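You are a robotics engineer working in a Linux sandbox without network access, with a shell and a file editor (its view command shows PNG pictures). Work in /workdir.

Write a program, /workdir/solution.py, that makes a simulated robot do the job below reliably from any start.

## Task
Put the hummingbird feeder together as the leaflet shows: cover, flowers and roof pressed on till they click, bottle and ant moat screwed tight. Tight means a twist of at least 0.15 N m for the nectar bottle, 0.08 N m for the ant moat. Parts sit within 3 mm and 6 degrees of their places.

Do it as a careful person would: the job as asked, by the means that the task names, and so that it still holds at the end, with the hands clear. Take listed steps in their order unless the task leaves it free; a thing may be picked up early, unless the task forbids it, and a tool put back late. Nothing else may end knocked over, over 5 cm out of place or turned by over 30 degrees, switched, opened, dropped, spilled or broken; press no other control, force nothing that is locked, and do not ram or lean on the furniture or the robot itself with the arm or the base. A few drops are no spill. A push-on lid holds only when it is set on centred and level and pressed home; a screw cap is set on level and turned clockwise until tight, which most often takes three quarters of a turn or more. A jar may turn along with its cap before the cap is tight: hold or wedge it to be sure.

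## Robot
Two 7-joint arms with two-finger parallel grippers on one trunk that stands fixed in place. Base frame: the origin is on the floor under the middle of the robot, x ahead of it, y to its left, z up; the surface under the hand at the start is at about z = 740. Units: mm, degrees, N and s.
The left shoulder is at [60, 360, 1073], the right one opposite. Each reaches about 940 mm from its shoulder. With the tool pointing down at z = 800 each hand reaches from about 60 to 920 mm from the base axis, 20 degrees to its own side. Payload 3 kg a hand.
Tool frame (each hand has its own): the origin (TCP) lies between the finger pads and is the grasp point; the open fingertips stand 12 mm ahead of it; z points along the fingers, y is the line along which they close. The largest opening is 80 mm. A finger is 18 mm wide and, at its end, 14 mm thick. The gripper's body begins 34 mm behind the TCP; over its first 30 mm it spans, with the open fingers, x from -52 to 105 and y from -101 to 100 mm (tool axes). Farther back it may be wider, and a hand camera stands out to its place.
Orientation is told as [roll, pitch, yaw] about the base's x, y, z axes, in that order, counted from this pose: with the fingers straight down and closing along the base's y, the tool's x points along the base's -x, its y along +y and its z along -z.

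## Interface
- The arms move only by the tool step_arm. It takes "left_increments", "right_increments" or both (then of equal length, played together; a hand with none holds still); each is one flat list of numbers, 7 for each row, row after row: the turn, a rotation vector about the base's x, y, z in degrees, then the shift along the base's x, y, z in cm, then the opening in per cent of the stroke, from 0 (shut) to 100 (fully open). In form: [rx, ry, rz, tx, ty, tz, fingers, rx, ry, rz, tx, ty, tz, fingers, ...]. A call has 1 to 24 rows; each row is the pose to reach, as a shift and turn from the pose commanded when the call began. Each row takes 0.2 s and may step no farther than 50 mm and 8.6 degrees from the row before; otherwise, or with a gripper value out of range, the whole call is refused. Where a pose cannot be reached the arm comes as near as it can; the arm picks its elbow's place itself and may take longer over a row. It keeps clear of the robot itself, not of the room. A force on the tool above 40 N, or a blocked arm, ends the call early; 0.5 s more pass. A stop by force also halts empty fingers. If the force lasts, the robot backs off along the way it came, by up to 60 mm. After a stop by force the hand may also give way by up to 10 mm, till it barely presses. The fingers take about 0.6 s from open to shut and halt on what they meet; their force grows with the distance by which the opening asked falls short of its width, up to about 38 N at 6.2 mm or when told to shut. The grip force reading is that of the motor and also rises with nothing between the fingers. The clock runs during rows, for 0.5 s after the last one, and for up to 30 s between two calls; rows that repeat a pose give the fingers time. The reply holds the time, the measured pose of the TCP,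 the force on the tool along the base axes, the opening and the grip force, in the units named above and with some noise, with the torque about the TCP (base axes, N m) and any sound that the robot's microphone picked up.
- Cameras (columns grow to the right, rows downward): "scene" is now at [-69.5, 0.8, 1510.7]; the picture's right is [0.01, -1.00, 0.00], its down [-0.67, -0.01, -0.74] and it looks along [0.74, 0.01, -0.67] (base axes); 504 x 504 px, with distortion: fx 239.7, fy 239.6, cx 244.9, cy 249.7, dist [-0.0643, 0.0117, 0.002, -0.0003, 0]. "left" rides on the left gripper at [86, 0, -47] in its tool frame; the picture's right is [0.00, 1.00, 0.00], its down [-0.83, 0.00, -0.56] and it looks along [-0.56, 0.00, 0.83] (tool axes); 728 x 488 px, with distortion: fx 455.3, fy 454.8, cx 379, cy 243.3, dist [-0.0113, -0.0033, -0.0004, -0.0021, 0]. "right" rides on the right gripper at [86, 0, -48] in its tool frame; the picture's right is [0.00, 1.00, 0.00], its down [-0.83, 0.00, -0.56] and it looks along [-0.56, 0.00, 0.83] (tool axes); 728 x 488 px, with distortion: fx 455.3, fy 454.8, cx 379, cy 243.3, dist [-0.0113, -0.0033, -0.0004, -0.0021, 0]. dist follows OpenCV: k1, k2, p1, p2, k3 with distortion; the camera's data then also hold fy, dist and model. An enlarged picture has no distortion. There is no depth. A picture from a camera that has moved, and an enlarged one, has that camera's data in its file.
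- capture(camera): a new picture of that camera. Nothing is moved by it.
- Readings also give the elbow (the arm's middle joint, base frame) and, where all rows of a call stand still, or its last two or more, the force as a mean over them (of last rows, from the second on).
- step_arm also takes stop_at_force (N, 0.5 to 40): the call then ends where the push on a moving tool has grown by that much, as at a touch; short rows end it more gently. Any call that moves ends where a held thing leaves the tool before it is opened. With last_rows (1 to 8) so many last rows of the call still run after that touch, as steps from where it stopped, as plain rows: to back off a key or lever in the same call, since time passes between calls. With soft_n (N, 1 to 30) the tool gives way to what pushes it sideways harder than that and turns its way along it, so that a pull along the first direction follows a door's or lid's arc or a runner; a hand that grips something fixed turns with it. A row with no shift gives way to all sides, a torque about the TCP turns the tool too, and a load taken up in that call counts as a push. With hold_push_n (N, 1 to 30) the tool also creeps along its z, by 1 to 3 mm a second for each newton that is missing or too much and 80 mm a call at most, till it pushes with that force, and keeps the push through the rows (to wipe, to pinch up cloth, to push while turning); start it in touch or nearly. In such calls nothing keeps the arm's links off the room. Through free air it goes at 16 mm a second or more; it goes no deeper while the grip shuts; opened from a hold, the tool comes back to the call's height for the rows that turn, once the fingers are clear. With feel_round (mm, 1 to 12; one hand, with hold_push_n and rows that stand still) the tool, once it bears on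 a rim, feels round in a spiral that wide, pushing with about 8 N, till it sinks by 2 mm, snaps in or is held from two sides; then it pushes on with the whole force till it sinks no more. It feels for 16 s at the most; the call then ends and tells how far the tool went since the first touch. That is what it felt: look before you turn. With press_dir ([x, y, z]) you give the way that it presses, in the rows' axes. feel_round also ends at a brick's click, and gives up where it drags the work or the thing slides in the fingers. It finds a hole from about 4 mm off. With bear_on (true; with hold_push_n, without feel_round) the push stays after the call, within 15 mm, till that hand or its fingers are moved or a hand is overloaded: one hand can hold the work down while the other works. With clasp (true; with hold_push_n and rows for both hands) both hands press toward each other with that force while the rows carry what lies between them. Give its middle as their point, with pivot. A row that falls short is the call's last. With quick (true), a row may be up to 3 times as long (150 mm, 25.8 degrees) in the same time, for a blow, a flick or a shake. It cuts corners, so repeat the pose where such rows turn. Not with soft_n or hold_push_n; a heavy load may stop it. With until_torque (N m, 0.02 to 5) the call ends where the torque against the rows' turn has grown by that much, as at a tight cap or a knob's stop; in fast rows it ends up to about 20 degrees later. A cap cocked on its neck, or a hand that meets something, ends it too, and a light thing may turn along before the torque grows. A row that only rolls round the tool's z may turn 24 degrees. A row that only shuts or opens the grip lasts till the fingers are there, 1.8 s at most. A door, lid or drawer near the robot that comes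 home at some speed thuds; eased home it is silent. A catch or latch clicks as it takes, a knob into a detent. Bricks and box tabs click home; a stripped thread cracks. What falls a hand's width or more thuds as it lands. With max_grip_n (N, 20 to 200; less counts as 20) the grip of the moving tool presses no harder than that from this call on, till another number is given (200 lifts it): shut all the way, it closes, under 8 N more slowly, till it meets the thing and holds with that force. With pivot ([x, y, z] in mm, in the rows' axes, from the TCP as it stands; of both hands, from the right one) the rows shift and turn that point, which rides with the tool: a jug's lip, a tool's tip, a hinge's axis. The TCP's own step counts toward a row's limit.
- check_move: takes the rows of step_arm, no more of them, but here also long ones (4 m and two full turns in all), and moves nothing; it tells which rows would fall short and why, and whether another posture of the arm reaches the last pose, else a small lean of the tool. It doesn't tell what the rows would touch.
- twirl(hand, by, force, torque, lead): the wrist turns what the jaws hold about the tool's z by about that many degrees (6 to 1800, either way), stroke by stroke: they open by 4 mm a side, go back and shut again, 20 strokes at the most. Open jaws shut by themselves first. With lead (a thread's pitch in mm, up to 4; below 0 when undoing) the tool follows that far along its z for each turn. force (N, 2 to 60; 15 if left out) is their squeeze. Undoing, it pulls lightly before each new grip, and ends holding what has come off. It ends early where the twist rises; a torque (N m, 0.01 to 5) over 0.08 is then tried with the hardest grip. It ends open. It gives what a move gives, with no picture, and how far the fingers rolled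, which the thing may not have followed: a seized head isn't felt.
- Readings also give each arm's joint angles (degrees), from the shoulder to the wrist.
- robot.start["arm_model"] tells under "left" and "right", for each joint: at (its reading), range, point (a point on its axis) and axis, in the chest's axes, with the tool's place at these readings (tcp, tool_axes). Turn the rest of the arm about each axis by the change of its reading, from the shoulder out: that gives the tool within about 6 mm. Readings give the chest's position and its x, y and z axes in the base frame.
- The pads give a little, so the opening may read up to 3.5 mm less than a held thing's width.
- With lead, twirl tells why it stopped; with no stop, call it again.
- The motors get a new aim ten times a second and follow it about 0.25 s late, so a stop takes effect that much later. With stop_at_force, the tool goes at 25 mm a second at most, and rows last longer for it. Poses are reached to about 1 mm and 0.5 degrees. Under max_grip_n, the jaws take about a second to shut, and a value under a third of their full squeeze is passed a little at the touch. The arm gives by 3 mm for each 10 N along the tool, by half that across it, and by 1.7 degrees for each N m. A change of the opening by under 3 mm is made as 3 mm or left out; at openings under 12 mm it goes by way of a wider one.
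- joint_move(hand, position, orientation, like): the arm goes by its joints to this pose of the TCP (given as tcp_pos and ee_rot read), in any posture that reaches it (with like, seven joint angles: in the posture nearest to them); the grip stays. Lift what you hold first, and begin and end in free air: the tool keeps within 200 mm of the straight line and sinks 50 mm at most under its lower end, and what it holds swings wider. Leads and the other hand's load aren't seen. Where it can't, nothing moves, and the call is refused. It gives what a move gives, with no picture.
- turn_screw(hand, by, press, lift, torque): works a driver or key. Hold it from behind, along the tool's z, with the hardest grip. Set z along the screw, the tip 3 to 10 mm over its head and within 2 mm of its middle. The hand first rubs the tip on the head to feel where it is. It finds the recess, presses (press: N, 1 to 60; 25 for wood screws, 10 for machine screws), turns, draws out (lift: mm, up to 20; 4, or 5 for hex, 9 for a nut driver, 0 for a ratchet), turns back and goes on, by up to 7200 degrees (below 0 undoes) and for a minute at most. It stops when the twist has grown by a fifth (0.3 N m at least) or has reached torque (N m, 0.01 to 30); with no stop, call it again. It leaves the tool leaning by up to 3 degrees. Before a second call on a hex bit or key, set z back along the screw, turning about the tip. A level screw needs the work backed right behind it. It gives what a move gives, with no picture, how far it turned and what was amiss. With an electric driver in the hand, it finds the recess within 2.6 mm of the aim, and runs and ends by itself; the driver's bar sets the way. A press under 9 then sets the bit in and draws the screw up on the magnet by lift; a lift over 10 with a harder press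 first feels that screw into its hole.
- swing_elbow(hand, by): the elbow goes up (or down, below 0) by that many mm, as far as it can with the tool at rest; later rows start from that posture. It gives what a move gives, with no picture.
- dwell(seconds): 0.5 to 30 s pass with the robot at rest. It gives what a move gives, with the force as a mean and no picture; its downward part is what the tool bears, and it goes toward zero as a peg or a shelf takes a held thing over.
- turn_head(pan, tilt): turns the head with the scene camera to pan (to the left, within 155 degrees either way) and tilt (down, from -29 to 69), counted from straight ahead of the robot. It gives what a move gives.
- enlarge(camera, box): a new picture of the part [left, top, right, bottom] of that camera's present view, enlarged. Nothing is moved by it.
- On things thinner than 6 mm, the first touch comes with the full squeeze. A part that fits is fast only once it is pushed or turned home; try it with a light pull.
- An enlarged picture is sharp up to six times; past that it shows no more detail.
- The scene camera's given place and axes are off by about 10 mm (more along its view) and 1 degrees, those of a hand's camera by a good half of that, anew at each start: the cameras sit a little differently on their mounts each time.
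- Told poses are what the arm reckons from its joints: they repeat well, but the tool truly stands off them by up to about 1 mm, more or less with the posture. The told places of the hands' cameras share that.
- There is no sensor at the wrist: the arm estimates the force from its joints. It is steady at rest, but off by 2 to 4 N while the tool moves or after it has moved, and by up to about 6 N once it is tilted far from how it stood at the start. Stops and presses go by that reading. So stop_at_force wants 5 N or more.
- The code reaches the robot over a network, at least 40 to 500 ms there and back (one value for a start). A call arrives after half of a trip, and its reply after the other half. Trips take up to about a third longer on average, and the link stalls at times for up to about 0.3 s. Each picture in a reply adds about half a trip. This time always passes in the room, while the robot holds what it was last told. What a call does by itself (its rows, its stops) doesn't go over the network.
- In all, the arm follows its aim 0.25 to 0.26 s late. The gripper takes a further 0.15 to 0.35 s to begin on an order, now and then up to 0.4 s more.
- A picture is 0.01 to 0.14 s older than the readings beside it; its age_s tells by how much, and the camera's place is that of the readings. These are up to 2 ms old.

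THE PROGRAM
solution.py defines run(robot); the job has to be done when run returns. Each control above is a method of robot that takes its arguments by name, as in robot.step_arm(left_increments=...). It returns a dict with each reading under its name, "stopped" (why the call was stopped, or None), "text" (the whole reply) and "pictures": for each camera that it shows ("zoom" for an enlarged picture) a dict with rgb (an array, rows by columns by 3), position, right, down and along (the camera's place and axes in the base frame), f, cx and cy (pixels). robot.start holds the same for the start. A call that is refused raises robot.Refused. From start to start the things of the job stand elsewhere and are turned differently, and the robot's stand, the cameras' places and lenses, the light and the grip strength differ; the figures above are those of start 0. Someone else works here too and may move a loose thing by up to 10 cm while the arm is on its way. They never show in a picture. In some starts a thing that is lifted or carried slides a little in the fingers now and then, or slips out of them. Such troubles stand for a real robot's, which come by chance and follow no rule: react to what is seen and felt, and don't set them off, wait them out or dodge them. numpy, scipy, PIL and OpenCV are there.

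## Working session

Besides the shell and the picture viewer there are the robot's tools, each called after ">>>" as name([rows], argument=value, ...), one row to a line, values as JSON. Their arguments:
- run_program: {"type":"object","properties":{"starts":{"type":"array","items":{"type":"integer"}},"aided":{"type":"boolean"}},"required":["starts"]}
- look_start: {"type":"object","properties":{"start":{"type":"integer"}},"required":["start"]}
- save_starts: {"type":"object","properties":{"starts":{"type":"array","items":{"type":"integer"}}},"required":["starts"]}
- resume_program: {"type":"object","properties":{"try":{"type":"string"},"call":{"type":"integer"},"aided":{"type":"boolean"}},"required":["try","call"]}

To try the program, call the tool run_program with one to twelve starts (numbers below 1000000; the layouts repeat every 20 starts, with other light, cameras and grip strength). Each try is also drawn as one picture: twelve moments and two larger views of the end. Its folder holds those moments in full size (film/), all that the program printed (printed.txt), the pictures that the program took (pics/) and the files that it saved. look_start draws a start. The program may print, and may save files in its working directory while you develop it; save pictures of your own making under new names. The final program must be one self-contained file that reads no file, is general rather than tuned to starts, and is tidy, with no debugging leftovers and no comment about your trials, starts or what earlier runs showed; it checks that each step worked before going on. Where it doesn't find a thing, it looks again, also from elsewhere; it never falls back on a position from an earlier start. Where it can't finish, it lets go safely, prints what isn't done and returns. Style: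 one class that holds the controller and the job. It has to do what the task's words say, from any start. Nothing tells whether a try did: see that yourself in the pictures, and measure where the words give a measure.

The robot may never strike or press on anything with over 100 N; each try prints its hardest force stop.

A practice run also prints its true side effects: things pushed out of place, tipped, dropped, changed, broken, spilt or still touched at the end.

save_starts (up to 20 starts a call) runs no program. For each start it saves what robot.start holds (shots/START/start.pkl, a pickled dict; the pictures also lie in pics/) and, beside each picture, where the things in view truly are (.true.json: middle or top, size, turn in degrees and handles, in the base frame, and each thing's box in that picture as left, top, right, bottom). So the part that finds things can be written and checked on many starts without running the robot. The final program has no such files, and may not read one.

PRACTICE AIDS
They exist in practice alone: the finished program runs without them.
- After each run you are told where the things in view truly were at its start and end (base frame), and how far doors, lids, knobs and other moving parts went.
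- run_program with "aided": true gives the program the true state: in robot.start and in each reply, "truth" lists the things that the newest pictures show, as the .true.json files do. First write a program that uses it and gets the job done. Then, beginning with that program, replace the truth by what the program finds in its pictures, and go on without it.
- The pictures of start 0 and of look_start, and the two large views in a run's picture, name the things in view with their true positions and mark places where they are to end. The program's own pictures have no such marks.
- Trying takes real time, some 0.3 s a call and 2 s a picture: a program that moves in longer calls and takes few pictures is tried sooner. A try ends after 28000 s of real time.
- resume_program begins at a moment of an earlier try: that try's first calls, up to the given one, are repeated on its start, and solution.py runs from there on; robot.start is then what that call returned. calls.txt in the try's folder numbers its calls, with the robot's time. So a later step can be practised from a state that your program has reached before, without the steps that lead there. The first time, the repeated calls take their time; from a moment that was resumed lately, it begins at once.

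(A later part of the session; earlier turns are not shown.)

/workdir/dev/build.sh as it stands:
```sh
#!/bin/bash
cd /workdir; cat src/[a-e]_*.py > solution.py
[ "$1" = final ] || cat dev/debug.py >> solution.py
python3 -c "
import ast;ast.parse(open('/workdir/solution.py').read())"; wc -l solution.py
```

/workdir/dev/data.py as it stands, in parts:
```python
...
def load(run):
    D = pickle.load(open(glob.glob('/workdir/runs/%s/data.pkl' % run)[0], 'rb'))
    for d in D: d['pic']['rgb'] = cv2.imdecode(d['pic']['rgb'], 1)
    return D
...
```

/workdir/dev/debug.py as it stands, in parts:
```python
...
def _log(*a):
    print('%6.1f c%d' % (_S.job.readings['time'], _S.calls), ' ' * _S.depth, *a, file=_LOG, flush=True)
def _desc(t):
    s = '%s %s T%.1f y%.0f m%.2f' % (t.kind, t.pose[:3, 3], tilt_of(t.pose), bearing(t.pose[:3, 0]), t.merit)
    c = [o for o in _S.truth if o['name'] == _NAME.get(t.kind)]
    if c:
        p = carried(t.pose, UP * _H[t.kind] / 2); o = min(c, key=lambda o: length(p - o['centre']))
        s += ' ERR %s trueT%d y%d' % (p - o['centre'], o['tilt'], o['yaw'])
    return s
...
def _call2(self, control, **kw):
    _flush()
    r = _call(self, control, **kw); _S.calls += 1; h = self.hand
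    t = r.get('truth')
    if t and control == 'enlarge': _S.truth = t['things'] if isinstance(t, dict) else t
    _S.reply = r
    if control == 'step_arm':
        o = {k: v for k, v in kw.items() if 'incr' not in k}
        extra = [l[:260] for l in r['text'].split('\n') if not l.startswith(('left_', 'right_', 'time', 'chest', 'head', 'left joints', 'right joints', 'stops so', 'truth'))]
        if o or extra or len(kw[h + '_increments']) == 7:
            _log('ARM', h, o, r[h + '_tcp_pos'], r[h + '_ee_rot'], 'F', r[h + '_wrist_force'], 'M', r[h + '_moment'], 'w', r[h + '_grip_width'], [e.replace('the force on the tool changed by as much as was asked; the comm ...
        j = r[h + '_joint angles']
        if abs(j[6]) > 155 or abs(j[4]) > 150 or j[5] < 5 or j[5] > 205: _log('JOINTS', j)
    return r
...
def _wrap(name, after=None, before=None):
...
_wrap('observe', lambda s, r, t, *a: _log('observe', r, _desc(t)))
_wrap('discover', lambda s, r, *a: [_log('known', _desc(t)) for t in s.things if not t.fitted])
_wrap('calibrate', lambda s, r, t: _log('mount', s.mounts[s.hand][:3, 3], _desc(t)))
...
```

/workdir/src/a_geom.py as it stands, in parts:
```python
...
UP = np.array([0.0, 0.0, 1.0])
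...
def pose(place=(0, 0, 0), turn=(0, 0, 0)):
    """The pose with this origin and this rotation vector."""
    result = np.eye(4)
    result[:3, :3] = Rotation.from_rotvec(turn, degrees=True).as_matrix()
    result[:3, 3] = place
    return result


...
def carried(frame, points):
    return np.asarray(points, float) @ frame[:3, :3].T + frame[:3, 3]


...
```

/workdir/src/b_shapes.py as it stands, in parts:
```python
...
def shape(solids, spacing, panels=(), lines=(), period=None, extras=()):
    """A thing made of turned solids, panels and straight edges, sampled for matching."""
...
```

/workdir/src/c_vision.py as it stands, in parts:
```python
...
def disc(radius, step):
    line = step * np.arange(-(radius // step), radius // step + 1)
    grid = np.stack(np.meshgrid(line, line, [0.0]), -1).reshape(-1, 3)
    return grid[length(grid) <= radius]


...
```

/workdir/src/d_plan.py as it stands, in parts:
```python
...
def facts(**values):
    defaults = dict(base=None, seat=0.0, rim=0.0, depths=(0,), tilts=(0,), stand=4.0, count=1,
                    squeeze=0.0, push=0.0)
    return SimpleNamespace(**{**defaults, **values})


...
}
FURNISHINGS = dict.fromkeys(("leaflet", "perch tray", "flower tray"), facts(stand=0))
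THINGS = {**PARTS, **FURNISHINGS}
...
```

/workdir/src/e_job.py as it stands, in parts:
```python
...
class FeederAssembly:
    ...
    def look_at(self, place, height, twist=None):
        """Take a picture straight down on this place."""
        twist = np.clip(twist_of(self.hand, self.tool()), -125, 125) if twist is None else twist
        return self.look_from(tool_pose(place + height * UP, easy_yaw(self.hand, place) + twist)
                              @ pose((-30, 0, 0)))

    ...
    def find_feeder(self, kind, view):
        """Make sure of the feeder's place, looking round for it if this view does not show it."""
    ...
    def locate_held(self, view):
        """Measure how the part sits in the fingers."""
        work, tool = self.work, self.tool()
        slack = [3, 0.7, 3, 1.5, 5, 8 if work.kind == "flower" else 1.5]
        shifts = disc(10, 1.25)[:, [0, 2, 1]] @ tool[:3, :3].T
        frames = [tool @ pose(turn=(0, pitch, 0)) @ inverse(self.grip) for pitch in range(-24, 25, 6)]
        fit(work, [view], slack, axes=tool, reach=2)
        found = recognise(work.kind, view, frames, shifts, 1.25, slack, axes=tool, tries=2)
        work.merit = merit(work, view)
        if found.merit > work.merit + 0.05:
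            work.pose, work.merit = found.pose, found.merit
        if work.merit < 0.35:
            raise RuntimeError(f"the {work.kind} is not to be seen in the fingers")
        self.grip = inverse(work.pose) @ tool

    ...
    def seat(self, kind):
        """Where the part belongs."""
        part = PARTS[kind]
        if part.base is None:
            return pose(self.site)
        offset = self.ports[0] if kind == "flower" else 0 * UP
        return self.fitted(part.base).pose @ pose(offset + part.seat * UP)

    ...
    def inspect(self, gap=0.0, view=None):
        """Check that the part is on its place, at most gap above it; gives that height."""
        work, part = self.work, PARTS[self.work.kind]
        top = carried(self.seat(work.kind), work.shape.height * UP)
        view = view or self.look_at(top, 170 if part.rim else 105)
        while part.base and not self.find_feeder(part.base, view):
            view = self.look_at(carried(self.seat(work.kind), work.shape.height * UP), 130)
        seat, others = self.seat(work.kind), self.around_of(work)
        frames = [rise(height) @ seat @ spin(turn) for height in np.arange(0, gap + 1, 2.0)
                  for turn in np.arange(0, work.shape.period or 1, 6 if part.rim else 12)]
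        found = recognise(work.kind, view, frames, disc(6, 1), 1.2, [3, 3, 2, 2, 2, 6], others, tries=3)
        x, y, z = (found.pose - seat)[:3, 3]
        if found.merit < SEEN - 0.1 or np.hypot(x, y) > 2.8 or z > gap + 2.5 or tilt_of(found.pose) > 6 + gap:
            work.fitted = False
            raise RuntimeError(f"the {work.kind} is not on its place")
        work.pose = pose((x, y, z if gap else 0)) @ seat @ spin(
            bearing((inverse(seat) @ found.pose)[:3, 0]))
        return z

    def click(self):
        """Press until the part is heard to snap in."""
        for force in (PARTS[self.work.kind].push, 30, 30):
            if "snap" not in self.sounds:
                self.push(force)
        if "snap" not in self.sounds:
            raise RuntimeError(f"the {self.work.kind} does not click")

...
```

```bash
cd /workdir && cut -c1-230 runs/020_start17/log.txt | head -150
```

```text
   2.6 c1  ===== stand_basin
   4.7 c3    LOOK 1 left [ 450.1  400.3 1149.8] tw39 sl0 j7 -3.9 cpu0
  10.1 c6    LOOK 2 right [ 359.5 -140.4 1150. ] tw-81 sl0 j7 24.1 cpu0
  10.1 c6    known basin [582.6 144.7 740.9] T0.4 y-0 m0.89 ERR [1.7 6.7 0.9] trueT0 y-156
  10.1 c6    known ring [606.8 503.1 749.5] T1.0 y46 m0.86 ERR [-4.2 -3.8 -2. ] trueT0 y-98
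  10.1 c6    known cover [662.9 -45.6 745. ] T0.2 y35 m0.81 ERR [-0.1  5.4  1. ] trueT0 y-90
  10.1 c6    known bottle [ 676.  -154.9  744. ] T1.1 y0 m0.68 ERR [0.  5.3 0. ] trueT0 y-90
  10.1 c6    known roof [640.2 351.9 743.8] T1.1 y0 m0.71 ERR [-4.4 -4.1 -2.2] trueT0 y-98
  10.1 c6    known moat [ 618.5 -225.8  741.7] T2.2 y-0 m0.79 ERR [ 2.6  4.8 -2.3] trueT0 y-90
  10.1 c6    known washer [518.6 369.2 747.9] T4.9 y-0 m0.95 ERR [-2.6 -3.8 -3.6] trueT0 y-98
  10.1 c6    known flower [380.8 -17.1 741.1] T1.5 y46 m0.89 ERR [1.6 4.7 1.1] trueT0 y154
  10.1 c6    known flower [527.6 -86.5 741.9] T0.8 y23 m0.86 ERR [ 3.7  5.5 -2.1] trueT0 y-13
  10.1 c6    known flower [540.3  -6.9 743.1] T0.7 y18 m0.84 ERR [ 4.4  7.  -3.9] trueT0 y-90
  10.1 c6    known flower [ 526.3 -187.9  741.4] T1.3 y49 m0.83 ERR [ 3.5  4.8 -2.6] trueT0 y13
  10.1 c6    known flower [ 539.6 -234.1  742.1] T0.7 y38 m0.83 ERR [ 4.7  3.9 -4.9] trueT0 y2
  10.1 c6    known leaflet [1047.1  607.4  740. ] T0.0 y1 m0.97
  10.1 c6    known perch tray [682.3 -80.5 736. ] T0.0 y100 m0.64
  10.1 c6    known flower tray [936.2 135.5 736. ] T0.0 y-174 m0.46
  49.9 c9     JOINTS [34.7, 16.8, -12.4, 123.6, 5.4, 40.3, -178.5]
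  49.9 c10    LOOK 3 left [583.1 144.7 904.4] tw-130 sl0 j7 -178.5 cpu54
  54.0 c12    LOOK 4 left [630.8 157.4 964.8] tw-48 sl0 j7 -99.5 cpu55
  58.8 c14    LOOK 5 left [598.7  95.  900.4] tw48 sl15 j7 -9.4 cpu56
  63.2 c16    LOOK 6 left [583.  144.7 904.6] tw130 sl0 j7 64.0 cpu56
  65.6 c18    LOOK 7 left [540.7  62.1 926.4] tw145 sl15 j7 85.8 cpu57
  65.6 c18   mount [ 1.4 -2.3 -1.2] basin [581.5 138.1 740.5] T0.0 y-0 m0.89 ERR [0.5 0.1 0.5] trueT0 y-156
  65.6 c18   site [440. 150. 740.]
  65.6 c18    plan left basin [581.5 138.1 740.5] T0.0 y-0 m0.89 ERR [0.5 0.1 0.5] trueT0 y-156 cost6.0 open26 slant0 pitch0 gz28.0 tw121
  68.3 c20    LOOK 8 left [537.8 169.5 879.4] tw120 sl0 j7 55.5 cpu58
  68.3 c20    observe True basin [581.8 138.1 740. ] T0.0 y-0 m0.87 ERR [0.8 0.1 0. ] trueT0 y-156
  68.3 c20    plan left basin [581.8 138.1 740. ] T0.0 y-0 m0.87 ERR [0.8 0.1 0. ] trueT0 y-156 cost5.7 open26 slant0 pitch0 gz28.0 tw121
  70.3 c22    LOOK 9 left [537.6 170.9 802.7] tw121 sl0 j7 46.4 cpu58
  70.3 c22    observe False basin [581.8 138.1 740. ] T0.0 y-0 m0.87 ERR [-88.2 -37.9   0. ] trueT0 y-156
  70.3 c22    FORGET basin [581.8 138.1 740. ] T0.0 y-0 m0.87 ERR [-88.2 -37.9   0. ] trueT0 y-156
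  70.3 c22    RAISE fetch RuntimeError('the basin is not where it was seen')
  74.2 c25    LOOK 10 left [599.8 162.4 996.9] tw118 sl0 j7 60.3 cpu58
  74.2 c25    known ring [606.8 503.1 749.5] T1.0 y46 m0.86 ERR [-4.2 -3.8 -2. ] trueT0 y-98
  74.2 c25    known cover [662.9 -45.6 745. ] T0.2 y35 m0.81 ERR [-0.1  5.4  1. ] trueT0 y-90
  74.2 c25    known bottle [ 676.  -154.9  744. ] T1.1 y0 m0.68 ERR [0.  5.3 0. ] trueT0 y-90
  74.2 c25    known roof [640.2 351.9 743.8] T1.1 y0 m0.71 ERR [-4.4 -4.1 -2.2] trueT0 y-98
  74.2 c25    known moat [ 618.5 -225.8  741.7] T2.2 y-0 m0.79 ERR [ 2.6  4.8 -2.3] trueT0 y-90
  74.2 c25    known washer [518.6 369.2 747.9] T4.9 y-0 m0.95 ERR [-2.6 -3.8 -3.6] trueT0 y-98
  74.2 c25    known flower [380.8 -17.1 741.1] T1.5 y46 m0.89 ERR [1.6 4.7 1.1] trueT0 y154
  74.2 c25    known flower [527.6 -86.5 741.9] T0.8 y23 m0.86 ERR [ 3.7  5.5 -2.1] trueT0 y-13
  74.2 c25    known flower [540.3  -6.9 743.1] T0.7 y18 m0.84 ERR [ 4.4  7.  -3.9] trueT0 y-90
  74.2 c25    known flower [ 526.3 -187.9  741.4] T1.3 y49 m0.83 ERR [ 3.5  4.8 -2.6] trueT0 y13
  74.2 c25    known flower [ 539.6 -234.1  742.1] T0.7 y38 m0.83 ERR [ 4.7  3.9 -4.9] trueT0 y2
  74.2 c25    known leaflet [1047.1  607.4  740. ] T0.0 y1 m0.97
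  74.2 c25    known perch tray [682.3 -80.5 736. ] T0.0 y100 m0.64
  74.2 c25    known flower tray [936.2 135.5 736. ] T0.0 y-174 m0.46
  74.2 c25    known basin [671.7 177.5 738.5] T0.3 y0 m0.86 ERR [ 1.6  1.5 -1.5] trueT0 y-156
  74.2 c25   site [440. 150. 740.]
  74.2 c25    plan left basin [671.7 177.5 738.5] T0.3 y0 m0.86 ERR [ 1.6  1.5 -1.5] trueT0 y-156 cost6.4 open26 slant0 pitch0 gz28.0 tw114
  76.3 c27    LOOK 11 left [626.8 209.3 875.7] tw114 sl0 j7 46.0 cpu59
  76.3 c27    observe True basin [671.1 176.5 739.9] T0.0 y0 m0.83 ERR [ 1.1  0.5 -0.1] trueT0 y-156
  76.3 c27    plan left basin [671.1 176.5 739.9] T0.0 y0 m0.83 ERR [ 1.1  0.5 -0.1] trueT0 y-156 cost6.4 open26 slant0 pitch0 gz28.0 tw114
  78.3 c29    LOOK 12 left [627.1 208.1 802.7] tw114 sl0 j7 41.2 cpu59
  78.3 c29    observe True basin [670.7 176.5 740.5] T0.0 y0 m0.81 ERR [0.7 0.5 0.5] trueT0 y-156
  78.3 c29    plan left basin [670.8 176.4 740.4] T0.0 y0 m0.81 ERR [0.8 0.4 0.4] trueT0 y-156 cost6.4 open26 slant0 pitch0 gz28.0 tw114
  82.7 c31    ARM left {'stop_at_force': 7} [627.2, 208.0, 768.1] [0.1, 0.1, 54.0] F [-0.8, 0.1, 1.0] M [0.01, 0.14, -0.04] w 26.0 []
  84.0 c32    ARM left {} [627.0, 208.0, 768.3] [-0.2, -0.2, 54.0] F [-0.8, -0.1, 0.9] M [0.01, 0.04, 0.08] w 2.7 []
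  89.9 c35    LOOK 13 left [490.  172.4 824.7] tw2 sl0 j7 -55.7 cpu59
  89.9 c35    held basin [441.5 149.7 796.6] T0.3 y-120 m0.69 ERR [ 0.6 -0.2 -0.4] trueT0 y85 change [-0.4  1.  -0.3] [-0.3 -0.  -0. ]
  95.8 c37    ARM left {'stop_at_force': 7} [488.6, 172.6, 768.3] [0.0, -0.4, -66.3] F [-0.4, 0.7, 2.4] M [-0.08, 0.16, -0.02] w 2.7 ['stopped in row 12 (left hand): touch']
  95.8 c37   delivered basin [440.1 150.3 739.9] T0.1 y-120 m0.69 ERR [ -0.9   0.3 -57.1] trueT0 y85 over seat [ 0.1  0.3 -0.1]
  97.3 c38   ARM left {} [488.7, 172.6, 768.3] [0.0, -0.4, -66.3] F [-0.2, 0.3, 1.2] M [-0.18, 0.06, -0.06] w 11.6 []
 107.5 c42    LOOK 14 right [439.6 150.4 904.5] tw-130 sl0 j7 96.6 cpu60
 111.5 c44    LOOK 15 right [390.5 150.5 964.2] tw-49 sl0 j7 18.3 cpu60
 116.3 c46    LOOK 16 right [437.4 202.2 899.3] tw38 sl15 j7 -56.3 cpu61
 120.7 c48    LOOK 17 right [440.  150.6 904.1] tw130 sl0 j7 -144.6 cpu61
 122.9 c49     JOINTS [25.2, 65.1, 55.9, 55.8, -44.4, 93.3, -159.4]
 122.9 c50    LOOK 18 right [496.6 212.9 924.8] tw131 sl15 j7 -159.4 cpu62
 122.9 c50   mount [-0.3 -5.5 -1.9] basin [438.7 150.7 740.5] T0.0 y-0 m0.69 ERR [-0.3  0.7  0.5] trueT0 y85
 131.8 c53   LOOK 19 right [ 360.4 -139.9 1150. ] tw-81 sl0 j7 5.3 cpu63
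 137.2 c56   LOOK 20 left [ 449.7  399.9 1149.2] tw39 sl0 j7 5.0 cpu63
 137.2 c56   observe True ring [610.5 506.7 752.5] T0.0 y46 m0.85 ERR [-0.5 -0.3  1. ] trueT0 y-98
 137.2 c56   observe True cover [660.1 -49.6 747.6] T0.0 y36 m0.82 ERR [-2.9  1.4  3.6] trueT0 y-90
 137.2 c56   observe True bottle [ 674.6 -159.5  746.4] T0.0 y0 m0.69 ERR [-2.4  1.5  2.4] trueT0 y-90
 137.2 c56   observe True roof [644.6 355.1 745.3] T0.0 y0 m0.73 ERR [-0.4 -0.9 -0.7] trueT0 y-98
 137.2 c56   observe True moat [ 621.4 -230.6  738.6] T0.0 y-1 m0.80 ERR [ 4.4  0.4 -5.4] trueT0 y-90
 137.2 c56   observe True washer [522.2 372.7 748.9] T8.1 y-1 m0.96 ERR [ 0.9 -0.2 -2.6] trueT0 y-98
 137.2 c56   observe True flower [378.9 -20.5 739.3] T0.0 y46 m0.91 ERR [-0.1  1.5 -0.7] trueT0 y154
 137.2 c56   observe True flower [527.4 -89.6 740. ] T0.0 y25 m0.87 ERR [ 3.4  2.4 -4. ] trueT0 y-13
 137.2 c56   observe True flower [538.6 -10.6 743.3] T0.0 y18 m0.85 ERR [ 2.6  3.4 -3.7] trueT0 y-90
 137.2 c56   observe True flower [ 526.5 -192.1  739.3] T0.0 y49 m0.84 ERR [ 3.5  0.9 -4.7] trueT0 y13
 137.2 c56   observe True flower [ 539.1 -238.1  741.2] T0.0 y38 m0.84 ERR [ 4.1 -0.1 -5.8] trueT0 y2
 137.2 c56   observe False perch tray [682.3 -80.5 736. ] T0.0 y100 m0.64
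 137.2 c56   FORGET perch tray [682.3 -80.5 736. ] T0.0 y100 m0.64
 137.2 c56   observe False flower tray [936.2 135.5 736. ] T0.0 y-174 m0.46
 137.2 c56   FORGET flower tray [936.2 135.5 736. ] T0.0 y-174 m0.46
 137.2 c56   known ring [610.5 506.7 752.5] T0.0 y46 m0.85 ERR [-0.5 -0.3  1. ] trueT0 y-98
 137.2 c56   known cover [660.1 -49.6 747.6] T0.0 y36 m0.82 ERR [-2.9  1.4  3.6] trueT0 y-90
 137.2 c56   known bottle [ 674.6 -159.5  746.4] T0.0 y0 m0.69 ERR [-2.4  1.5  2.4] trueT0 y-90
 137.2 c56   known roof [644.6 355.1 745.3] T0.0 y0 m0.73 ERR [-0.4 -0.9 -0.7] trueT0 y-98
 137.2 c56   known moat [ 621.4 -230.6  738.6] T0.0 y-1 m0.80 ERR [ 4.4  0.4 -5.4] trueT0 y-90
 137.2 c56   known washer [522.2 372.7 748.9] T8.1 y-1 m0.96 ERR [ 0.9 -0.2 -2.6] trueT0 y-98
 137.2 c56   known flower [378.9 -20.5 739.3] T0.0 y46 m0.91 ERR [-0.1  1.5 -0.7] trueT0 y154
 137.2 c56   known flower [527.4 -89.6 740. ] T0.0 y25 m0.87 ERR [ 3.4  2.4 -4. ] trueT0 y-13
 137.2 c56   known flower [538.6 -10.6 743.3] T0.0 y18 m0.85 ERR [ 2.6  3.4 -3.7] trueT0 y-90
 137.2 c56   known flower [ 526.5 -192.1  739.3] T0.0 y49 m0.84 ERR [ 3.5  0.9 -4.7] trueT0 y13
 137.2 c56   known flower [ 539.1 -238.1  741.2] T0.0 y38 m0.84 ERR [ 4.1 -0.1 -5.8] trueT0 y2
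 137.2 c56   known leaflet [1047.1  607.4  740. ] T0.0 y1 m0.97
 137.2 c56   known flower tray [ 618.4 -123.3  736. ] T0.0 y0 m0.81
 137.2 c56  ===== lay_in ring
 137.2 c56    plan left ring [610.5 506.7 752.5] T0.0 y46 m0.85 ERR [-0.5 -0.3  1. ] trueT0 y-98 cost13.6 open14 slant0 pitch0 gz16.0 tw1
 168.7 c58    LOOK 21 left [562.  437.6 878.5] tw1 sl0 j7 -53.0 cpu92
 168.7 c58    observe True ring [610.7 507.2 752.6] T0.0 y54 m0.83 ERR [-0.3  0.2  1.1] trueT0 y-98
 168.7 c58    plan left ring [610.7 507.2 752.6] T0.0 y54 m0.83 ERR [-0.3  0.2  1.1] trueT0 y-98 cost13.0 open14 slant0 pitch0 gz16.0 tw0
 171.5 c60    LOOK 22 left [560.4 438.2 803.8] tw0 sl0 j7 -62.4 cpu93
 171.5 c60    observe True ring [611.3 507.1 752.3] T0.0 y50 m0.86 ERR [0.3 0.1 0.8] trueT0 y-98
 171.5 c60    plan left ring [611.  507.1 752.5] T0.0 y51 m0.86 ERR [-0.   0.1  1. ] trueT0 y-98 cost13.1 open14 slant0 pitch0 gz16.0 tw-4
 176.8 c62    ARM left {'stop_at_force': 7} [557.4, 441.0, 768.1] [0.0, 0.1, -39.3] F [0.5, -0.1, 1.5] M [0.08, 0.13, -0.17] w 14.0 []
 178.0 c63    ARM left {} [557.5, 441.1, 768.2] [0.1, 0.0, -39.7] F [0.1, 0.0, 1.8] M [0.04, 0.09, -0.05] w 5.3 []
 183.0 c66    LOOK 23 left [355.5 141.3 875.4] tw-3 sl0 j7 -45.9 cpu94
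 183.0 c66    held ring [439.8 145.5 858.6] T0.8 y7 m0.77 ERR [ 0.8 -0.5  0.1] trueT1 y-146 change [ 0.2 -5.6 -0.6] [-0.1  0.5  1.1]
 183.0 c66    feeder True basin [439.9 150.  740.5] T0.0 y-0 m0.69 ERR [0.9 0.  0.5] trueT0 y85 merit 0.78
 190.6 c68    ARM left {'stop_at_force': 7} [355.6, 147.3, 767.0] [0.6, 0.0, -85.2] F [-0.7, 0.3, 1.6] M [0.08, -0.11, -0.25] w 5.2 ['stopped in row 18 (left hand): touch']
 190.6 c68    JOINTS [43.1, 16.9, -3.9, 159.7, 12.6, 3.1, -58.4]
 190.6 c68   delivered ring [440.1 149.8 751.4] T0.1 y6 m0.77 ERR [   1.1    3.8 -107.1] trueT1 y-146 over seat [ 0.2 -0.3  0.5]
 192.2 c69   ARM left {} [355.1, 147.8, 767.0] [0.6, 0.0, -85.2] F [-0.7, 0.7, 0.8] M [-0.07, -0.19, -0.19] w 13.2 []
 192.2 c69   JOINTS [43.0, 16.9, -3.9, 159.8, 12.6, 3.0, -58.5]
 195.9 c72    LOOK 24 left [445.9 121.5 932.1] tw-2 sl0 j7 -45.6 cpu95
 195.9 c72    feeder True basin [439.3 151.2 740.5] T0.0 y-0 m0.69 ERR [0.3 1.2 0.5] trueT0 y85 merit 0.92
 195.9 c72   inspect z0.9 ring [440.1 151.5 751.9] T0.4 y68 m0.79 ERR [0.1 0.6 1.4] trueT0 y-147
 195.9 c72  ===== press_on cover
 195.9 c72    plan left cover [660.1 -49.6 747.6] T0.0 y36 m0.82 ERR [-2.9  1.4  3.6] trueT0 y-90 cost11.1 open56 slant0 pitch0 gz29.5 tw7
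 199.7 c74    LOOK 25 left [659.9 -49.3 886.9] tw7 sl0 j7 -43.3 cpu95
 199.7 c74    observe True cover [662.6 -49.8 745.2] T0.0 y36 m0.87 ERR [-0.4  1.2  1.2] trueT0 y-90
 199.7 c74    observe True bottle [ 676.9 -158.1  745.1] T0.0 y0 m0.67 ERR [-0.1  2.9  1.1] trueT0 y-90
 199.7 c74    observe True flower tray [ 616.3 -126.9  736.1] T0.0 y-0 m0.60
 199.7 c74    plan left cover [662.6 -49.8 745.2] T0.0 y36 m0.87 ERR [-0.4  1.2  1.2] trueT0 y-90 cost9.1 open56 slant0 pitch0 gz29.5 tw7
 202.7 c76    LOOK 26 left [662.8 -49.6 809.4] tw7 sl0 j7 -44.5 cpu97
 202.7 c76    observe True cover [663.  -50.1 744.9] T0.0 y36 m0.78 ERR [-0.   0.9  0.9] trueT0 y-90
 202.7 c76    plan left cover [662.8 -50.  745. ] T0.0 y36 m0.78 ERR [-0.2  1.   1. ] trueT0 y-90 cost9.1 open56 slant0 pitch0 gz29.5 tw7
 207.7 c78    ARM left {'stop_at_force': 7} [662.8, -49.7, 774.6] [-0.1, 0.1, -72.3] F [0.3, -0.2, 1.9] M [0.03, 0.05, 0.1] w 55.9 []
 209.5 c79    ARM left {} [663.0, -50.2, 774.0] [-0.1, 0.1, -72.3] F [-0.3, 0.2, 1.1] M [-0.01, -0.02, -0.29] w 38.1 []
 213.6 c82    LOOK 27 left [439.5 150.5 848.8] tw2 sl0 j7 -47.3 cpu98
 213.6 c82    held cover [440.  150.8 819.4] T0.1 y36 m0.85 ERR [-0.   0.8  0.4] trueT0 y-90 change [ 0.5 -0.3 -0.4] [ 0.1 -0.   0.2]
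 213.6 c82    feeder True basin [439.5 150.1 740.5] T0.0 y-0 m0.69 ERR [0.5 0.1 0.5] trueT0 y85 merit 0.89
 218.6 c84    ARM left {'stop_at_force': 7} [439.4, 149.3, 799.3] [-0.1, 0.1, -72.3] F [-1.0, 0.7, 2.0] M [-0.16, 0.14, -0.08] w 38.1 ['stopped in row 8 (left hand): touch']
 218.6 c84   delivered cover [439.9 149.6 769.9] T0.1 y36 m0.85 ERR [ -0.1  -0.4 -49.1] trueT0 y-90 over seat [ 0.3 -0.5  1.4]
 221.7 c85    ARM left {'hold_push_n': 29} [439.7, 149.2, 797.9] [-0.1, -0.1, -72.3] F [-7.6, 2.9, 27.8] M [0.03, 0.38, -0.16] w 38.1 ['heard: snap']
 223.7 c87   ARM left {} [439.0, 149.5, 802.0] [-0.1, 0.1, -72.3] F [-0.3, 1.0, 0.5] M [-0.11, 0.09, -0.07] w 48.2 []
 227.1 c90    LOOK 28 left [449.  121.4 909.4] tw4 sl0 j7 -40.9 cpu98
 227.1 c90    feeder False basin [439.5 150.1 740.5] T0.0 y-0 m0.69 ERR [0.5 1.1 0.5] trueT0 y85 merit 0.00
 229.2 c92    LOOK 29 left [ 449.9  122.4 1016.6] tw6 sl0 j7 -35.5 cpu98
 229.2 c92    feeder False basin [439.5 150.1 740.5] T0.0 y-0 m0.69 ERR [0.5 1.1 0.5] trueT0 y85 merit 0.03
 233.1 c94    LOOK 30 left [ 410.2  141.6 1017. ] tw-87 sl0 j7 -123.6 cpu99
 233.1 c94    feeder False basin [439.5 150.1 740.5] T0.0 y-0 m0.69 ERR [0.5 1.1 0.5] trueT0 y85 merit 0.05
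 240.0 c97    LOOK 31 left [ 468.2  158.4 1017.1] tw87 sl0 j7 43.4 cpu99
 240.0 c97    feeder False basin [439.5 150.1 740.5] T0.0 y-0 m0.69 ERR [0.5 1.1 0.5] trueT0 y85 merit 0.04
```

```bash
cd /workdir && python3 -c "
import pickle
s=pickle.load(open('shots/0/start.pkl','rb'))
for h in ('left','right'):
    print(h,[(j['range']) for j in s['arm_model'][h]['joints']] if 'joints' in s['arm_model'][h] else s['arm_model'][h])
"; cut -c1-200 runs/020_start0/log.txt | grep -v "known\|observe" | head -70; cat dev/mont.py
```

```text
left {'at': [4.3, -0.31, 0.4, 122.67, 0.04, 57.56, 4.65], 'range': [[-164.0, 164.0], [-99.0, 99.0], [-164.0, 164.0], [6.0, 174.0], [-164.0, 164.0], [-33.0, 179.0], [-209.0, 119.0]], 'point': [[60.0, 360.0, 0.0], [60.0, 360.0, 0.0], [58.3, 360.1, 316.0], [140.5, 353.4, 316.4], [507.8, 323.1, 180.6], [507.8, 323.1, 180.6], [595.6, 315.9, 73.7]], 'axis': [[0.0, 0.0, -1.0], [0.0751, 0.9972, 0.0], [0.0053, -0.0004, -1.0], [0.082, 0.9966, 0.0], [-0.8418, 0.0693, 0.5353], [0.0817, 0.9967, -0.0005], [-0.0013, 0.0006, 1.0]], 'slides': [False, False, False, False, False, False, False], 'tcp': [595.8, 315.8, -26.3], 'tool_axes': [[-1.0, 0.0006, -0.0013], [0.0006, 1.0, -0.0006], [0.0013, -0.0006, -1.0]]}
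right {'at': [7.9, 0.07, 4.76, 115.64, 0.01, 64.34, 12.71], 'range': [[-164.0, 164.0], [-99.0, 99.0], [-164.0, 164.0], [6.0, 174.0], [-164.0, 164.0], [-33.0, 179.0], [-209.0, 119.0]], 'point': [[60.0, -360.0, 0.0], [60.0, -360.0, 0.0], [60.4, -359.9, 316.0], [140.9, -341.9, 315.9], [513.4, -258.1, 223.7], [513.4, -258.1, 223.7], [599.1, -238.8, 116.6]], 'axis': [[0.0, 0.0, 1.0], [-0.1375, 0.9905, 0.0], [0.0012, 0.0002, 1.0], [-0.2193, 0.9757, 0.0001], [0.8791, 0.1976, -0.4338], [-0.2192, 0.9757, 0.0003], [-0.0008, 0.0001, -1.0]], 'slides': [False, False, False, False, False, False, False], 'tcp': [599.1, -238.8, 16.6], 'tool_axes': [[-1.0, 0.0008, 0.0008], [0.0008, 1.0, 0.0001], [-0.0008, 0.0001, -1.0]]}
   2.6 c1  ===== stand_basin
   4.6 c3    LOOK 1 left [ 450.5  400.1 1149.5] tw39 sl0 j7 -3.6 cpu0
   9.9 c6    LOOK 2 right [ 359.7 -139.4 1149.7] tw-81 sl0 j7 24.5 cpu0
  49.7 c9     JOINTS [19.8, 30.9, -4.6, 101.5, 3.2, 47.7, -177.1]
  49.7 c10    LOOK 3 left [696.  182.5 897.3] tw-130 sl0 j7 -177.1 cpu58
  53.6 c12    LOOK 4 left [742.6 200.6 957.6] tw-47 sl0 j7 -99.4 cpu58
  58.1 c14    LOOK 5 left [717.9 135.4 893.3] tw48 sl15 j7 -8.6 cpu59
  62.6 c16    LOOK 6 left [695.9 182.2 898. ] tw130 sl0 j7 62.1 cpu59
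  65.0 c18    LOOK 7 left [663.8  96.2 918.7] tw142 sl15 j7 79.0 cpu60
  65.0 c18   mount [ 4.1 -1.4 -8.2] basin [689.  186.8 740. ] T0.0 y-0 m0.91 ERR [ 0.  -0.2 -0. ] trueT0 y-169
  65.0 c18   site [450. 120. 740.]
  65.0 c18    plan left basin [689.  186.8 740. ] T0.0 y-0 m0.91 ERR [ 0.  -0.2 -0. ] trueT0 y-169 cost6.9 open26 slant0 pitch0 gz28.0 tw122
  67.5 c20    LOOK 8 left [640.  211.4 878. ] tw123 sl0 j7 53.2 cpu61
  67.5 c20    plan left basin [688.8 186.3 740.3] T0.0 y-0 m0.89 ERR [-0.2 -0.7  0.3] trueT0 y-169 cost6.6 open26 slant0 pitch0 gz28.0 tw122
  69.3 c22    LOOK 9 left [640.5 211.7 803.1] tw123 sl0 j7 49.0 cpu61
  69.3 c22    plan left basin [689.1 186.8 740.3] T0.0 y1 m0.85 ERR [ 0.1 -0.2  0.3] trueT0 y-169 cost6.6 open26 slant0 pitch0 gz28.0 tw123
  73.6 c24    ARM left {'stop_at_force': 7} [640.4, 210.8, 768.3] [0.1, 0.0, 63.8] F [-1.7, -0.3, 0.5] M [0.12, -0.08, 0.11] w 25.9 []
  74.8 c25    ARM left {} [640.3, 210.7, 768.4] [0.1, 0.0, 63.8] F [-2.1, 0.0, 0.6] M [0.08, -0.12, 0.11] w 3.4 []
  81.0 c28    LOOK 10 left [502.7 134.  825.4] tw-3 sl0 j7 -59.5 cpu61
  81.0 c28    held basin [450.3 119.9 796.7] T0.3 y-138 m0.69 ERR [ 0.2  0.8 -0.3] trueT0 y53 change [-0.2 -0.4 -0.5] [-0.2  0.2  0. ]
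  86.6 c30    ARM left {'stop_at_force': 7} [502.9, 133.4, 768.3] [0.0, -0.1, -75.0] F [-0.8, 1.6, -0.1] M [-0.02, -0.04, 0.2] w 3.4 ['stopped in row 12 (left hand): touch']
  86.6 c30   delivered basin [450.3 119.6 739.8] T0.2 y-138 m0.69 ERR [  0.3   0.6 -57.2] trueT0 y53 over seat [ 0.3 -0.4 -0.2]
  87.8 c31   ARM left {} [502.8, 133.8, 768.3] [0.0, -0.1, -75.0] F [-0.1, 1.4, -0.1] M [-0.02, 0.05, 0.19] w 11.3 []
  97.9 c35    LOOK 11 right [450.  119.1 903.5] tw-130 sl0 j7 96.0 cpu62
 101.8 c37    LOOK 12 right [400.2 121.4 963.9] tw-49 sl0 j7 15.6 cpu62
 106.3 c39    LOOK 13 right [450.  172.3 899.1] tw37 sl15 j7 -55.9 cpu63
 110.6 c41    LOOK 14 right [450.2 119.7 903.9] tw130 sl0 j7 -144.8 cpu63
 113.0 c42     JOINTS [20.1, 62.4, 55.7, 61.7, -42.9, 91.1, -158.0]
 113.0 c43    LOOK 15 right [513.5 185.8 925.3] tw131 sl15 j7 -158.0 cpu64
 113.0 c43   mount [ 5.4  3.7 -2.7] basin [449.3 118.5 740. ] T0.0 y-0 m0.69 ERR [-0.7 -1.5 -0. ] trueT0 y53
 121.7 c46   LOOK 16 right [ 359.7 -140.2 1150.2] tw-81 sl0 j7 6.2 cpu65
 127.0 c49   LOOK 17 left [ 450.1  399.1 1149.6] tw40 sl0 j7 5.4 cpu65
 127.0 c49  ===== lay_in ring
 127.0 c49    plan left ring [700.9 518.8 752.7] T0.0 y-1 m0.89 ERR [-0.1 -1.2  1.2] trueT0 y-78 cost14.5 open14 slant0 pitch0 gz16.0 tw-1
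 136.3 c51    LOOK 18 left [649.  451.1 879.2] tw-1 sl0 j7 -58.9 cpu71
 136.3 c51    plan left ring [701.  520.3 752.8] T0.0 y61 m0.84 ERR [-0.   0.3  1.3] trueT0 y-78 cost14.0 open14 slant0 pitch0 gz16.0 tw-2
 139.0 c53    LOOK 19 left [648.5 454.  803.3] tw-3 sl0 j7 -63.3 cpu72
 139.0 c53    plan left ring [700.9 520.5 752.8] T0.0 y-2 m0.85 ERR [-0.1  0.5  1.3] trueT0 y-78 cost13.9 open14 slant0 pitch0 gz16.0 tw-2
 144.2 c55    ARM left {'stop_at_force': 7} [648.8, 452.9, 768.5] [-0.2, 0.1, -38.0] F [-2.0, -1.3, 1.2] M [0.22, -0.11, 0.08] w 13.3 []
 145.4 c56    ARM left {} [648.8, 453.4, 768.8] [0.2, -0.3, -38.0] F [-2.2, -0.6, 1.8] M [0.13, -0.16, 0.14] w 5.6 []
 150.2 c59    LOOK 20 left [365.3 109.3 874.9] tw0 sl0 j7 -44.1 cpu73
 150.2 c59    held ring [449.6 114.1 857.9] T0.6 y-48 m0.87 ERR [0.6 0.1 0.4] trueT0 y-127 change [ 3.5 -2.3 -0.8] [-0.5  0.1  0.3]
 150.2 c59    feeder True basin [450.9 119.9 740. ] T0.0 y-0 m0.69 ERR [ 0.9 -0.1 -0. ] trueT0 y53 merit 0.84
 157.6 c61    ARM left {'stop_at_force': 7} [367.1, 115.0, 767.3] [1.0, -0.2, -84.4] F [-3.4, 0.1, 5.6] M [0.17, -0.38, 0.23] w 5.6 []
 157.6 c61   delivered ring [451.6 119.3 751.7] T0.3 y-48 m0.87 ERR [   2.6    5.4 -105.8] trueT0 y-127 over seat [ 0.7 -0.6  1.2]
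 159.2 c62   ARM left {} [367.2, 115.0, 767.3] [1.0, -0.2, -84.4] F [-2.5, -0.3, -0.2] M [0.05, -0.24, 0.17] w 13.6 []
 162.8 c65    LOOK 21 left [457.8  90.7 931.7] tw2 sl0 j7 -43.4 cpu74
 162.8 c65    feeder True basin [450.6 120.9 740. ] T0.0 y-0 m0.69 ERR [ 0.6  0.9 -0. ] trueT0 y53 merit 0.92
 162.8 c65   inspect z1.6 ring [452.4 120.7 752. ] T0.4 y17 m0.71 ERR [0.4 0.7 1.5] trueT0 y-127
 162.8 c65  ===== press_on cover
 162.8 c65    plan right cover [766.8 -66.1 746.4] T0.0 y29 m0.80 ERR [-2.2 -2.1  2.4] trueT0 y-96 cost14.6 open56 slant0 pitch0 gz29.5 tw-21
 171.2 c68    LOOK 22 right [767.2 -65.9 885.8] tw-21 sl0 j7 -12.1 cpu75
 171.2 c68    plan right cover [767.9 -66.2 744.8] T0.0 y30 m0.92 ERR [-1.1 -2.2  0.8] trueT0 y-96 cost9.6 open56 slant0 pitch0 gz29.5 tw-20
 173.4 c70    LOOK 23 right [767.6 -65.6 809.3] tw-20 sl0 j7 -12.8 cpu75
 173.4 c70    plan right cover [768.1 -66.3 744.6] T0.0 y30 m0.89 ERR [-0.9 -2.3  0.6] trueT0 y-96 cost9.6 open56 slant0 pitch0 gz29.5 tw-20
 178.2 c72    ARM right {'stop_at_force': 7} [768.6, -66.9, 773.5] [-0.3, -0.1, 47.6] F [0.7, -0.5, 1.0] M [0.12, 0.11, -0.02] w 56.0 []
 179.9 c73    ARM right {} [768.8, -66.6, 774.7] [-0.2, -0.2, 47.6] F [0.1, 0.0, 2.7] M [-0.04, 0.01, -0.03] w 38.4 []
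 186.1 c76    LOOK 24 right [450.9 121.1 849.2] tw0 sl1 j7 -19.8 cpu76
 186.1 c76    held cover [450.9 120.9 818.9] T0.3 y78 m0.92 ERR [-0.  -3.2 -0.1] trueT0 y-48 change [-0.1  0.  -0.2] [0.1 0.1 0.1]
 186.1 c76    feeder True basin [450.9 119.3 740. ] T0.0 y-0 m0.69 ERR [ 0.9 -0.7 -0. ] trueT0 y53 merit 0.78
 191.0 c78    ARM right {'stop_at_force': 7} [451.0, 119.0, 800.2] [-0.2, -0.4, 95.9] F [-0.1, -0.7, 2.5] M [0.08, 0.12, -0.02] w 38.4 ['stopped in row 8 (right hand): touch']
 191.0 c78   delivered cover [451.  118.8 769.9] T0.2 y78 m0.92 ERR [  0.   -5.3 -49.1] trueT0 y-48 over seat [ 0.1 -0.5  1.9]
 194.1 c79    ARM right {'hold_push_n': 29} [452.2, 120.9, 798.9] [-0.2, -0.5, 95.9] F [-1.8, -5.6, 27.9] M [-0.11, 0.5, 0.01] w 38.4 ['heard: snap']
 198.0 c81   ARM right {} [450.6, 119.4, 800.7] [-0.3, -0.4, 95.9] F [0.6, -1.2, 0.3] M [0.16, 0.08, 0.0] w 48.3 []
 201.2 c84    LOOK 25 right [447.9 149.3 909.3] tw-2 sl0 j7 -21.9 cpu76
 201.2 c84    feeder False basin [450.9 119.3 740. ] T0.0 y-0 m0.69 ERR [ 0.9 -2.7 -0. ] trueT0 y53 merit 0.00
 203.2 c86    LOOK 26 right [ 448.7  148.5 1016.7] tw-4 sl0 j7 -24.8 cpu77
 203.2 c86    feeder False basin [450.9 119.3 740. ] T0.0 y-0 m0.69 ERR [ 0.9 -2.7 -0. ] trueT0 y53 merit 0.00
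 206.9 c88    LOOK 27 right [ 480.6  121.9 1016.1] tw-88 sl0 j7 54.0 cpu77
 206.9 c88    feeder False basin [450.9 119.3 740. ] T0.0 y-0 m0.69 ERR [ 0.9 -2.7 -0. ] trueT0 y53 merit 0.00
import sys
from PIL import Image, ImageDraw
out=sys.argv[1]; cols=int(sys.argv[2]); sc=float(sys.argv[3]); fs=sys.argv[4:]
ims=[Image.open(f).convert('RGB') for f in fs]
ims=[i.resize((int(i.width*sc),int(i.height*sc)),Image.LANCZOS) for i in ims]
w=max(i.width for i in ims); h=max(i.height for i in ims)
W=Image.new('RGB',(w*cols,h*((len(ims)+cols-1)//cols)))
for k,i in enumerate(ims):
    ImageDraw.Draw(i).text((3,3),'/'.join(fs[k].split('/')[-3::2]),fill=(255,255,0))
    W.paste(i,((k%cols)*w,(k//cols)*h))
W.save(out)
```

```bash
cd /workdir && python3 dev/mont.py pics/a.png 3 0.7 runs/020_start17/v/0{01,02,09,10,13,23,24,27,28}.jpg
```

```text
(no output)
```

View /workdir/pics/a.png

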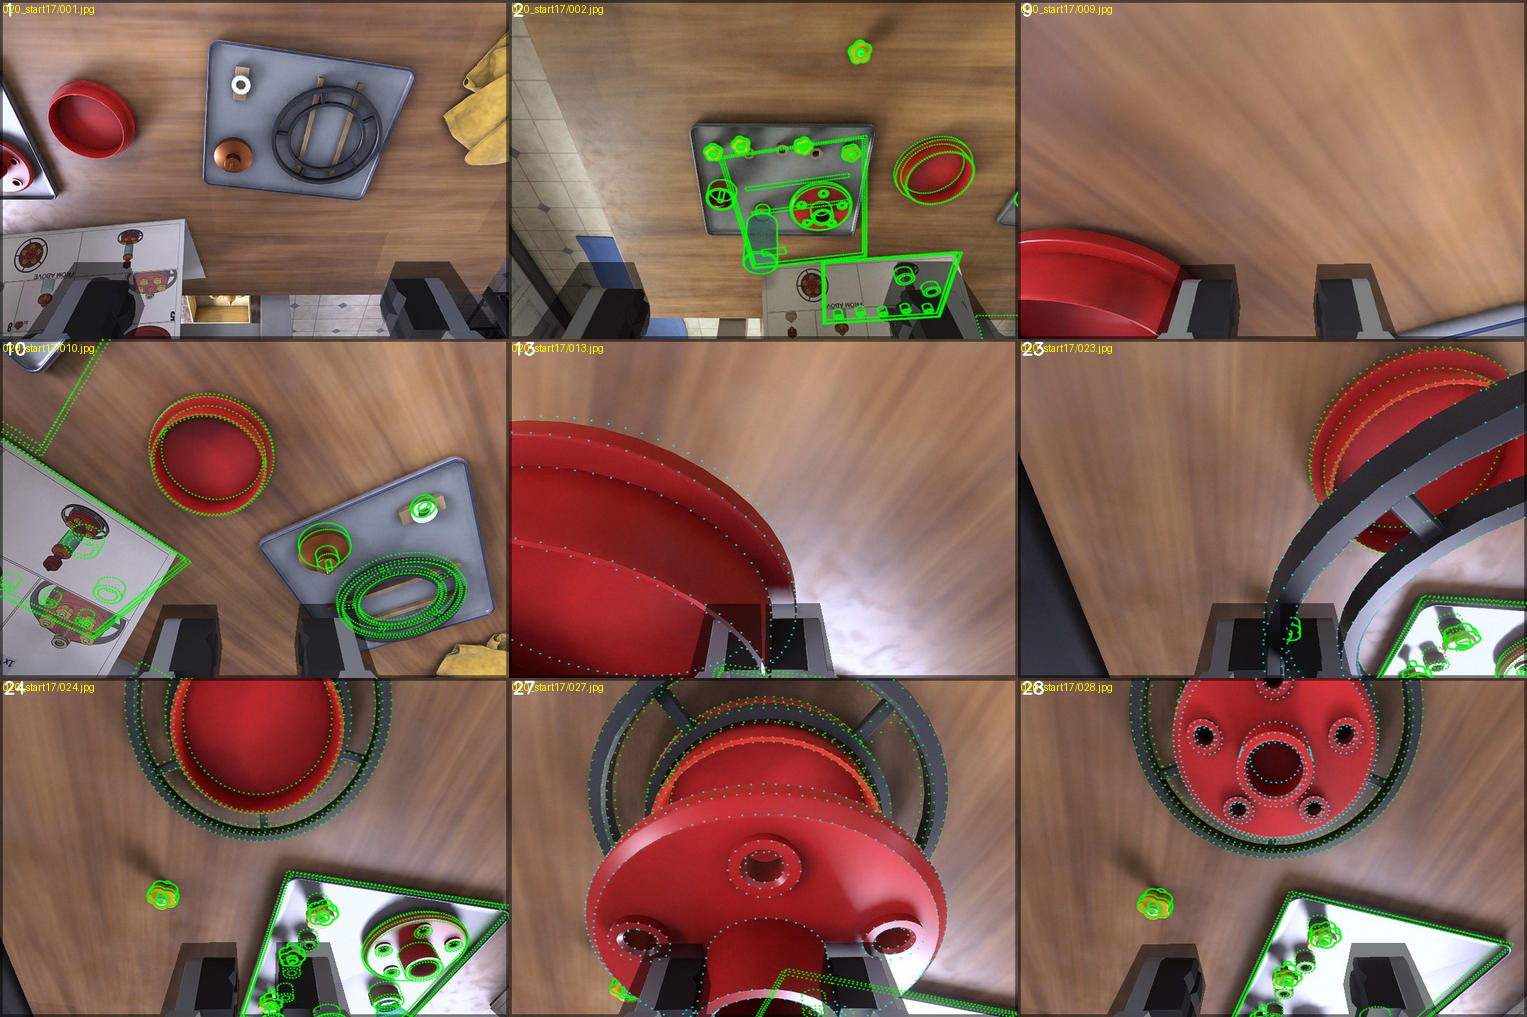

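```bash
cd /workdir && python3 - <<'E'
import re
p='src/d_plan.py'; s=open(p).read()
s=s.replace('''FURNISHINGS = dict.fromkeys(("leaflet", "perch tray", "flower tray"), facts(stand=0))''','''FURNISHINGS = {"leaflet": facts(stand=0), "flower tray": facts(), "perch tray": facts()}''')
open(p,'w').write(s)
p='src/e_job.py'; s=open(p).read()
s=s.replace('''                              @ pose((-30, 0, 0)))''','''                              @ pose((0.5 * height - 62, 0, 0)))''')
s=s.replace('''        while part.base and not self.find_feeder(part.base, view):
            view = self.look_at(carried(self.seat(work.kind), work.shape.height * UP), 130)
''','''        guide = {"cover": "cover", "roof": "roof", "moat": "cover"}.get(work.kind, part.base)
        if not self.find_feeder(guide, view):
            view = self.look_at(carried(self.seat(work.kind), work.shape.height * UP), 130)
            self.find_feeder(guide, view)
''')
s=s.replace('''        if "snap" not in self.sounds:
            raise RuntimeError(f"the {self.work.kind} does not click")
''','''        if "snap" not in self.sounds:
            raise RuntimeError(f"the {self.work.kind} does not click")
        self.work.pose[2, 3] = self.seat(self.work.kind)[2, 3]
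''')
s=s.replace("shifts = disc(10, 1.25)","shifts = disc(15, 1.25)")
open(p,'w').write(s)
p='dev/debug.py'; s=open(p).read()
s=s.replace("if abs(j[6]) > 155 or abs(j[4]) > 150 or j[5] < 5 or j[5] > 205","if abs(j[6] + 45) > 152 or abs(j[4]) > 150 or j[5] < -20 or j[5] > 168 or j[3] > 168")
s=s.replace("_wrap('discover', lambda s, r, *a: [_log('known', _desc(t)) for t in s.things if not t.fitted])","_wrap('discover', lambda s, r, *a: [_log('new', _desc(t)) for t in s.things if id(t) not in _S.old], lambda s, *a: setattr(_S, 'old', [id(t) for t in s.things]))")
open(p,'w').write(s)
E
dev/build.sh
```

```text
1405 solution.py
```

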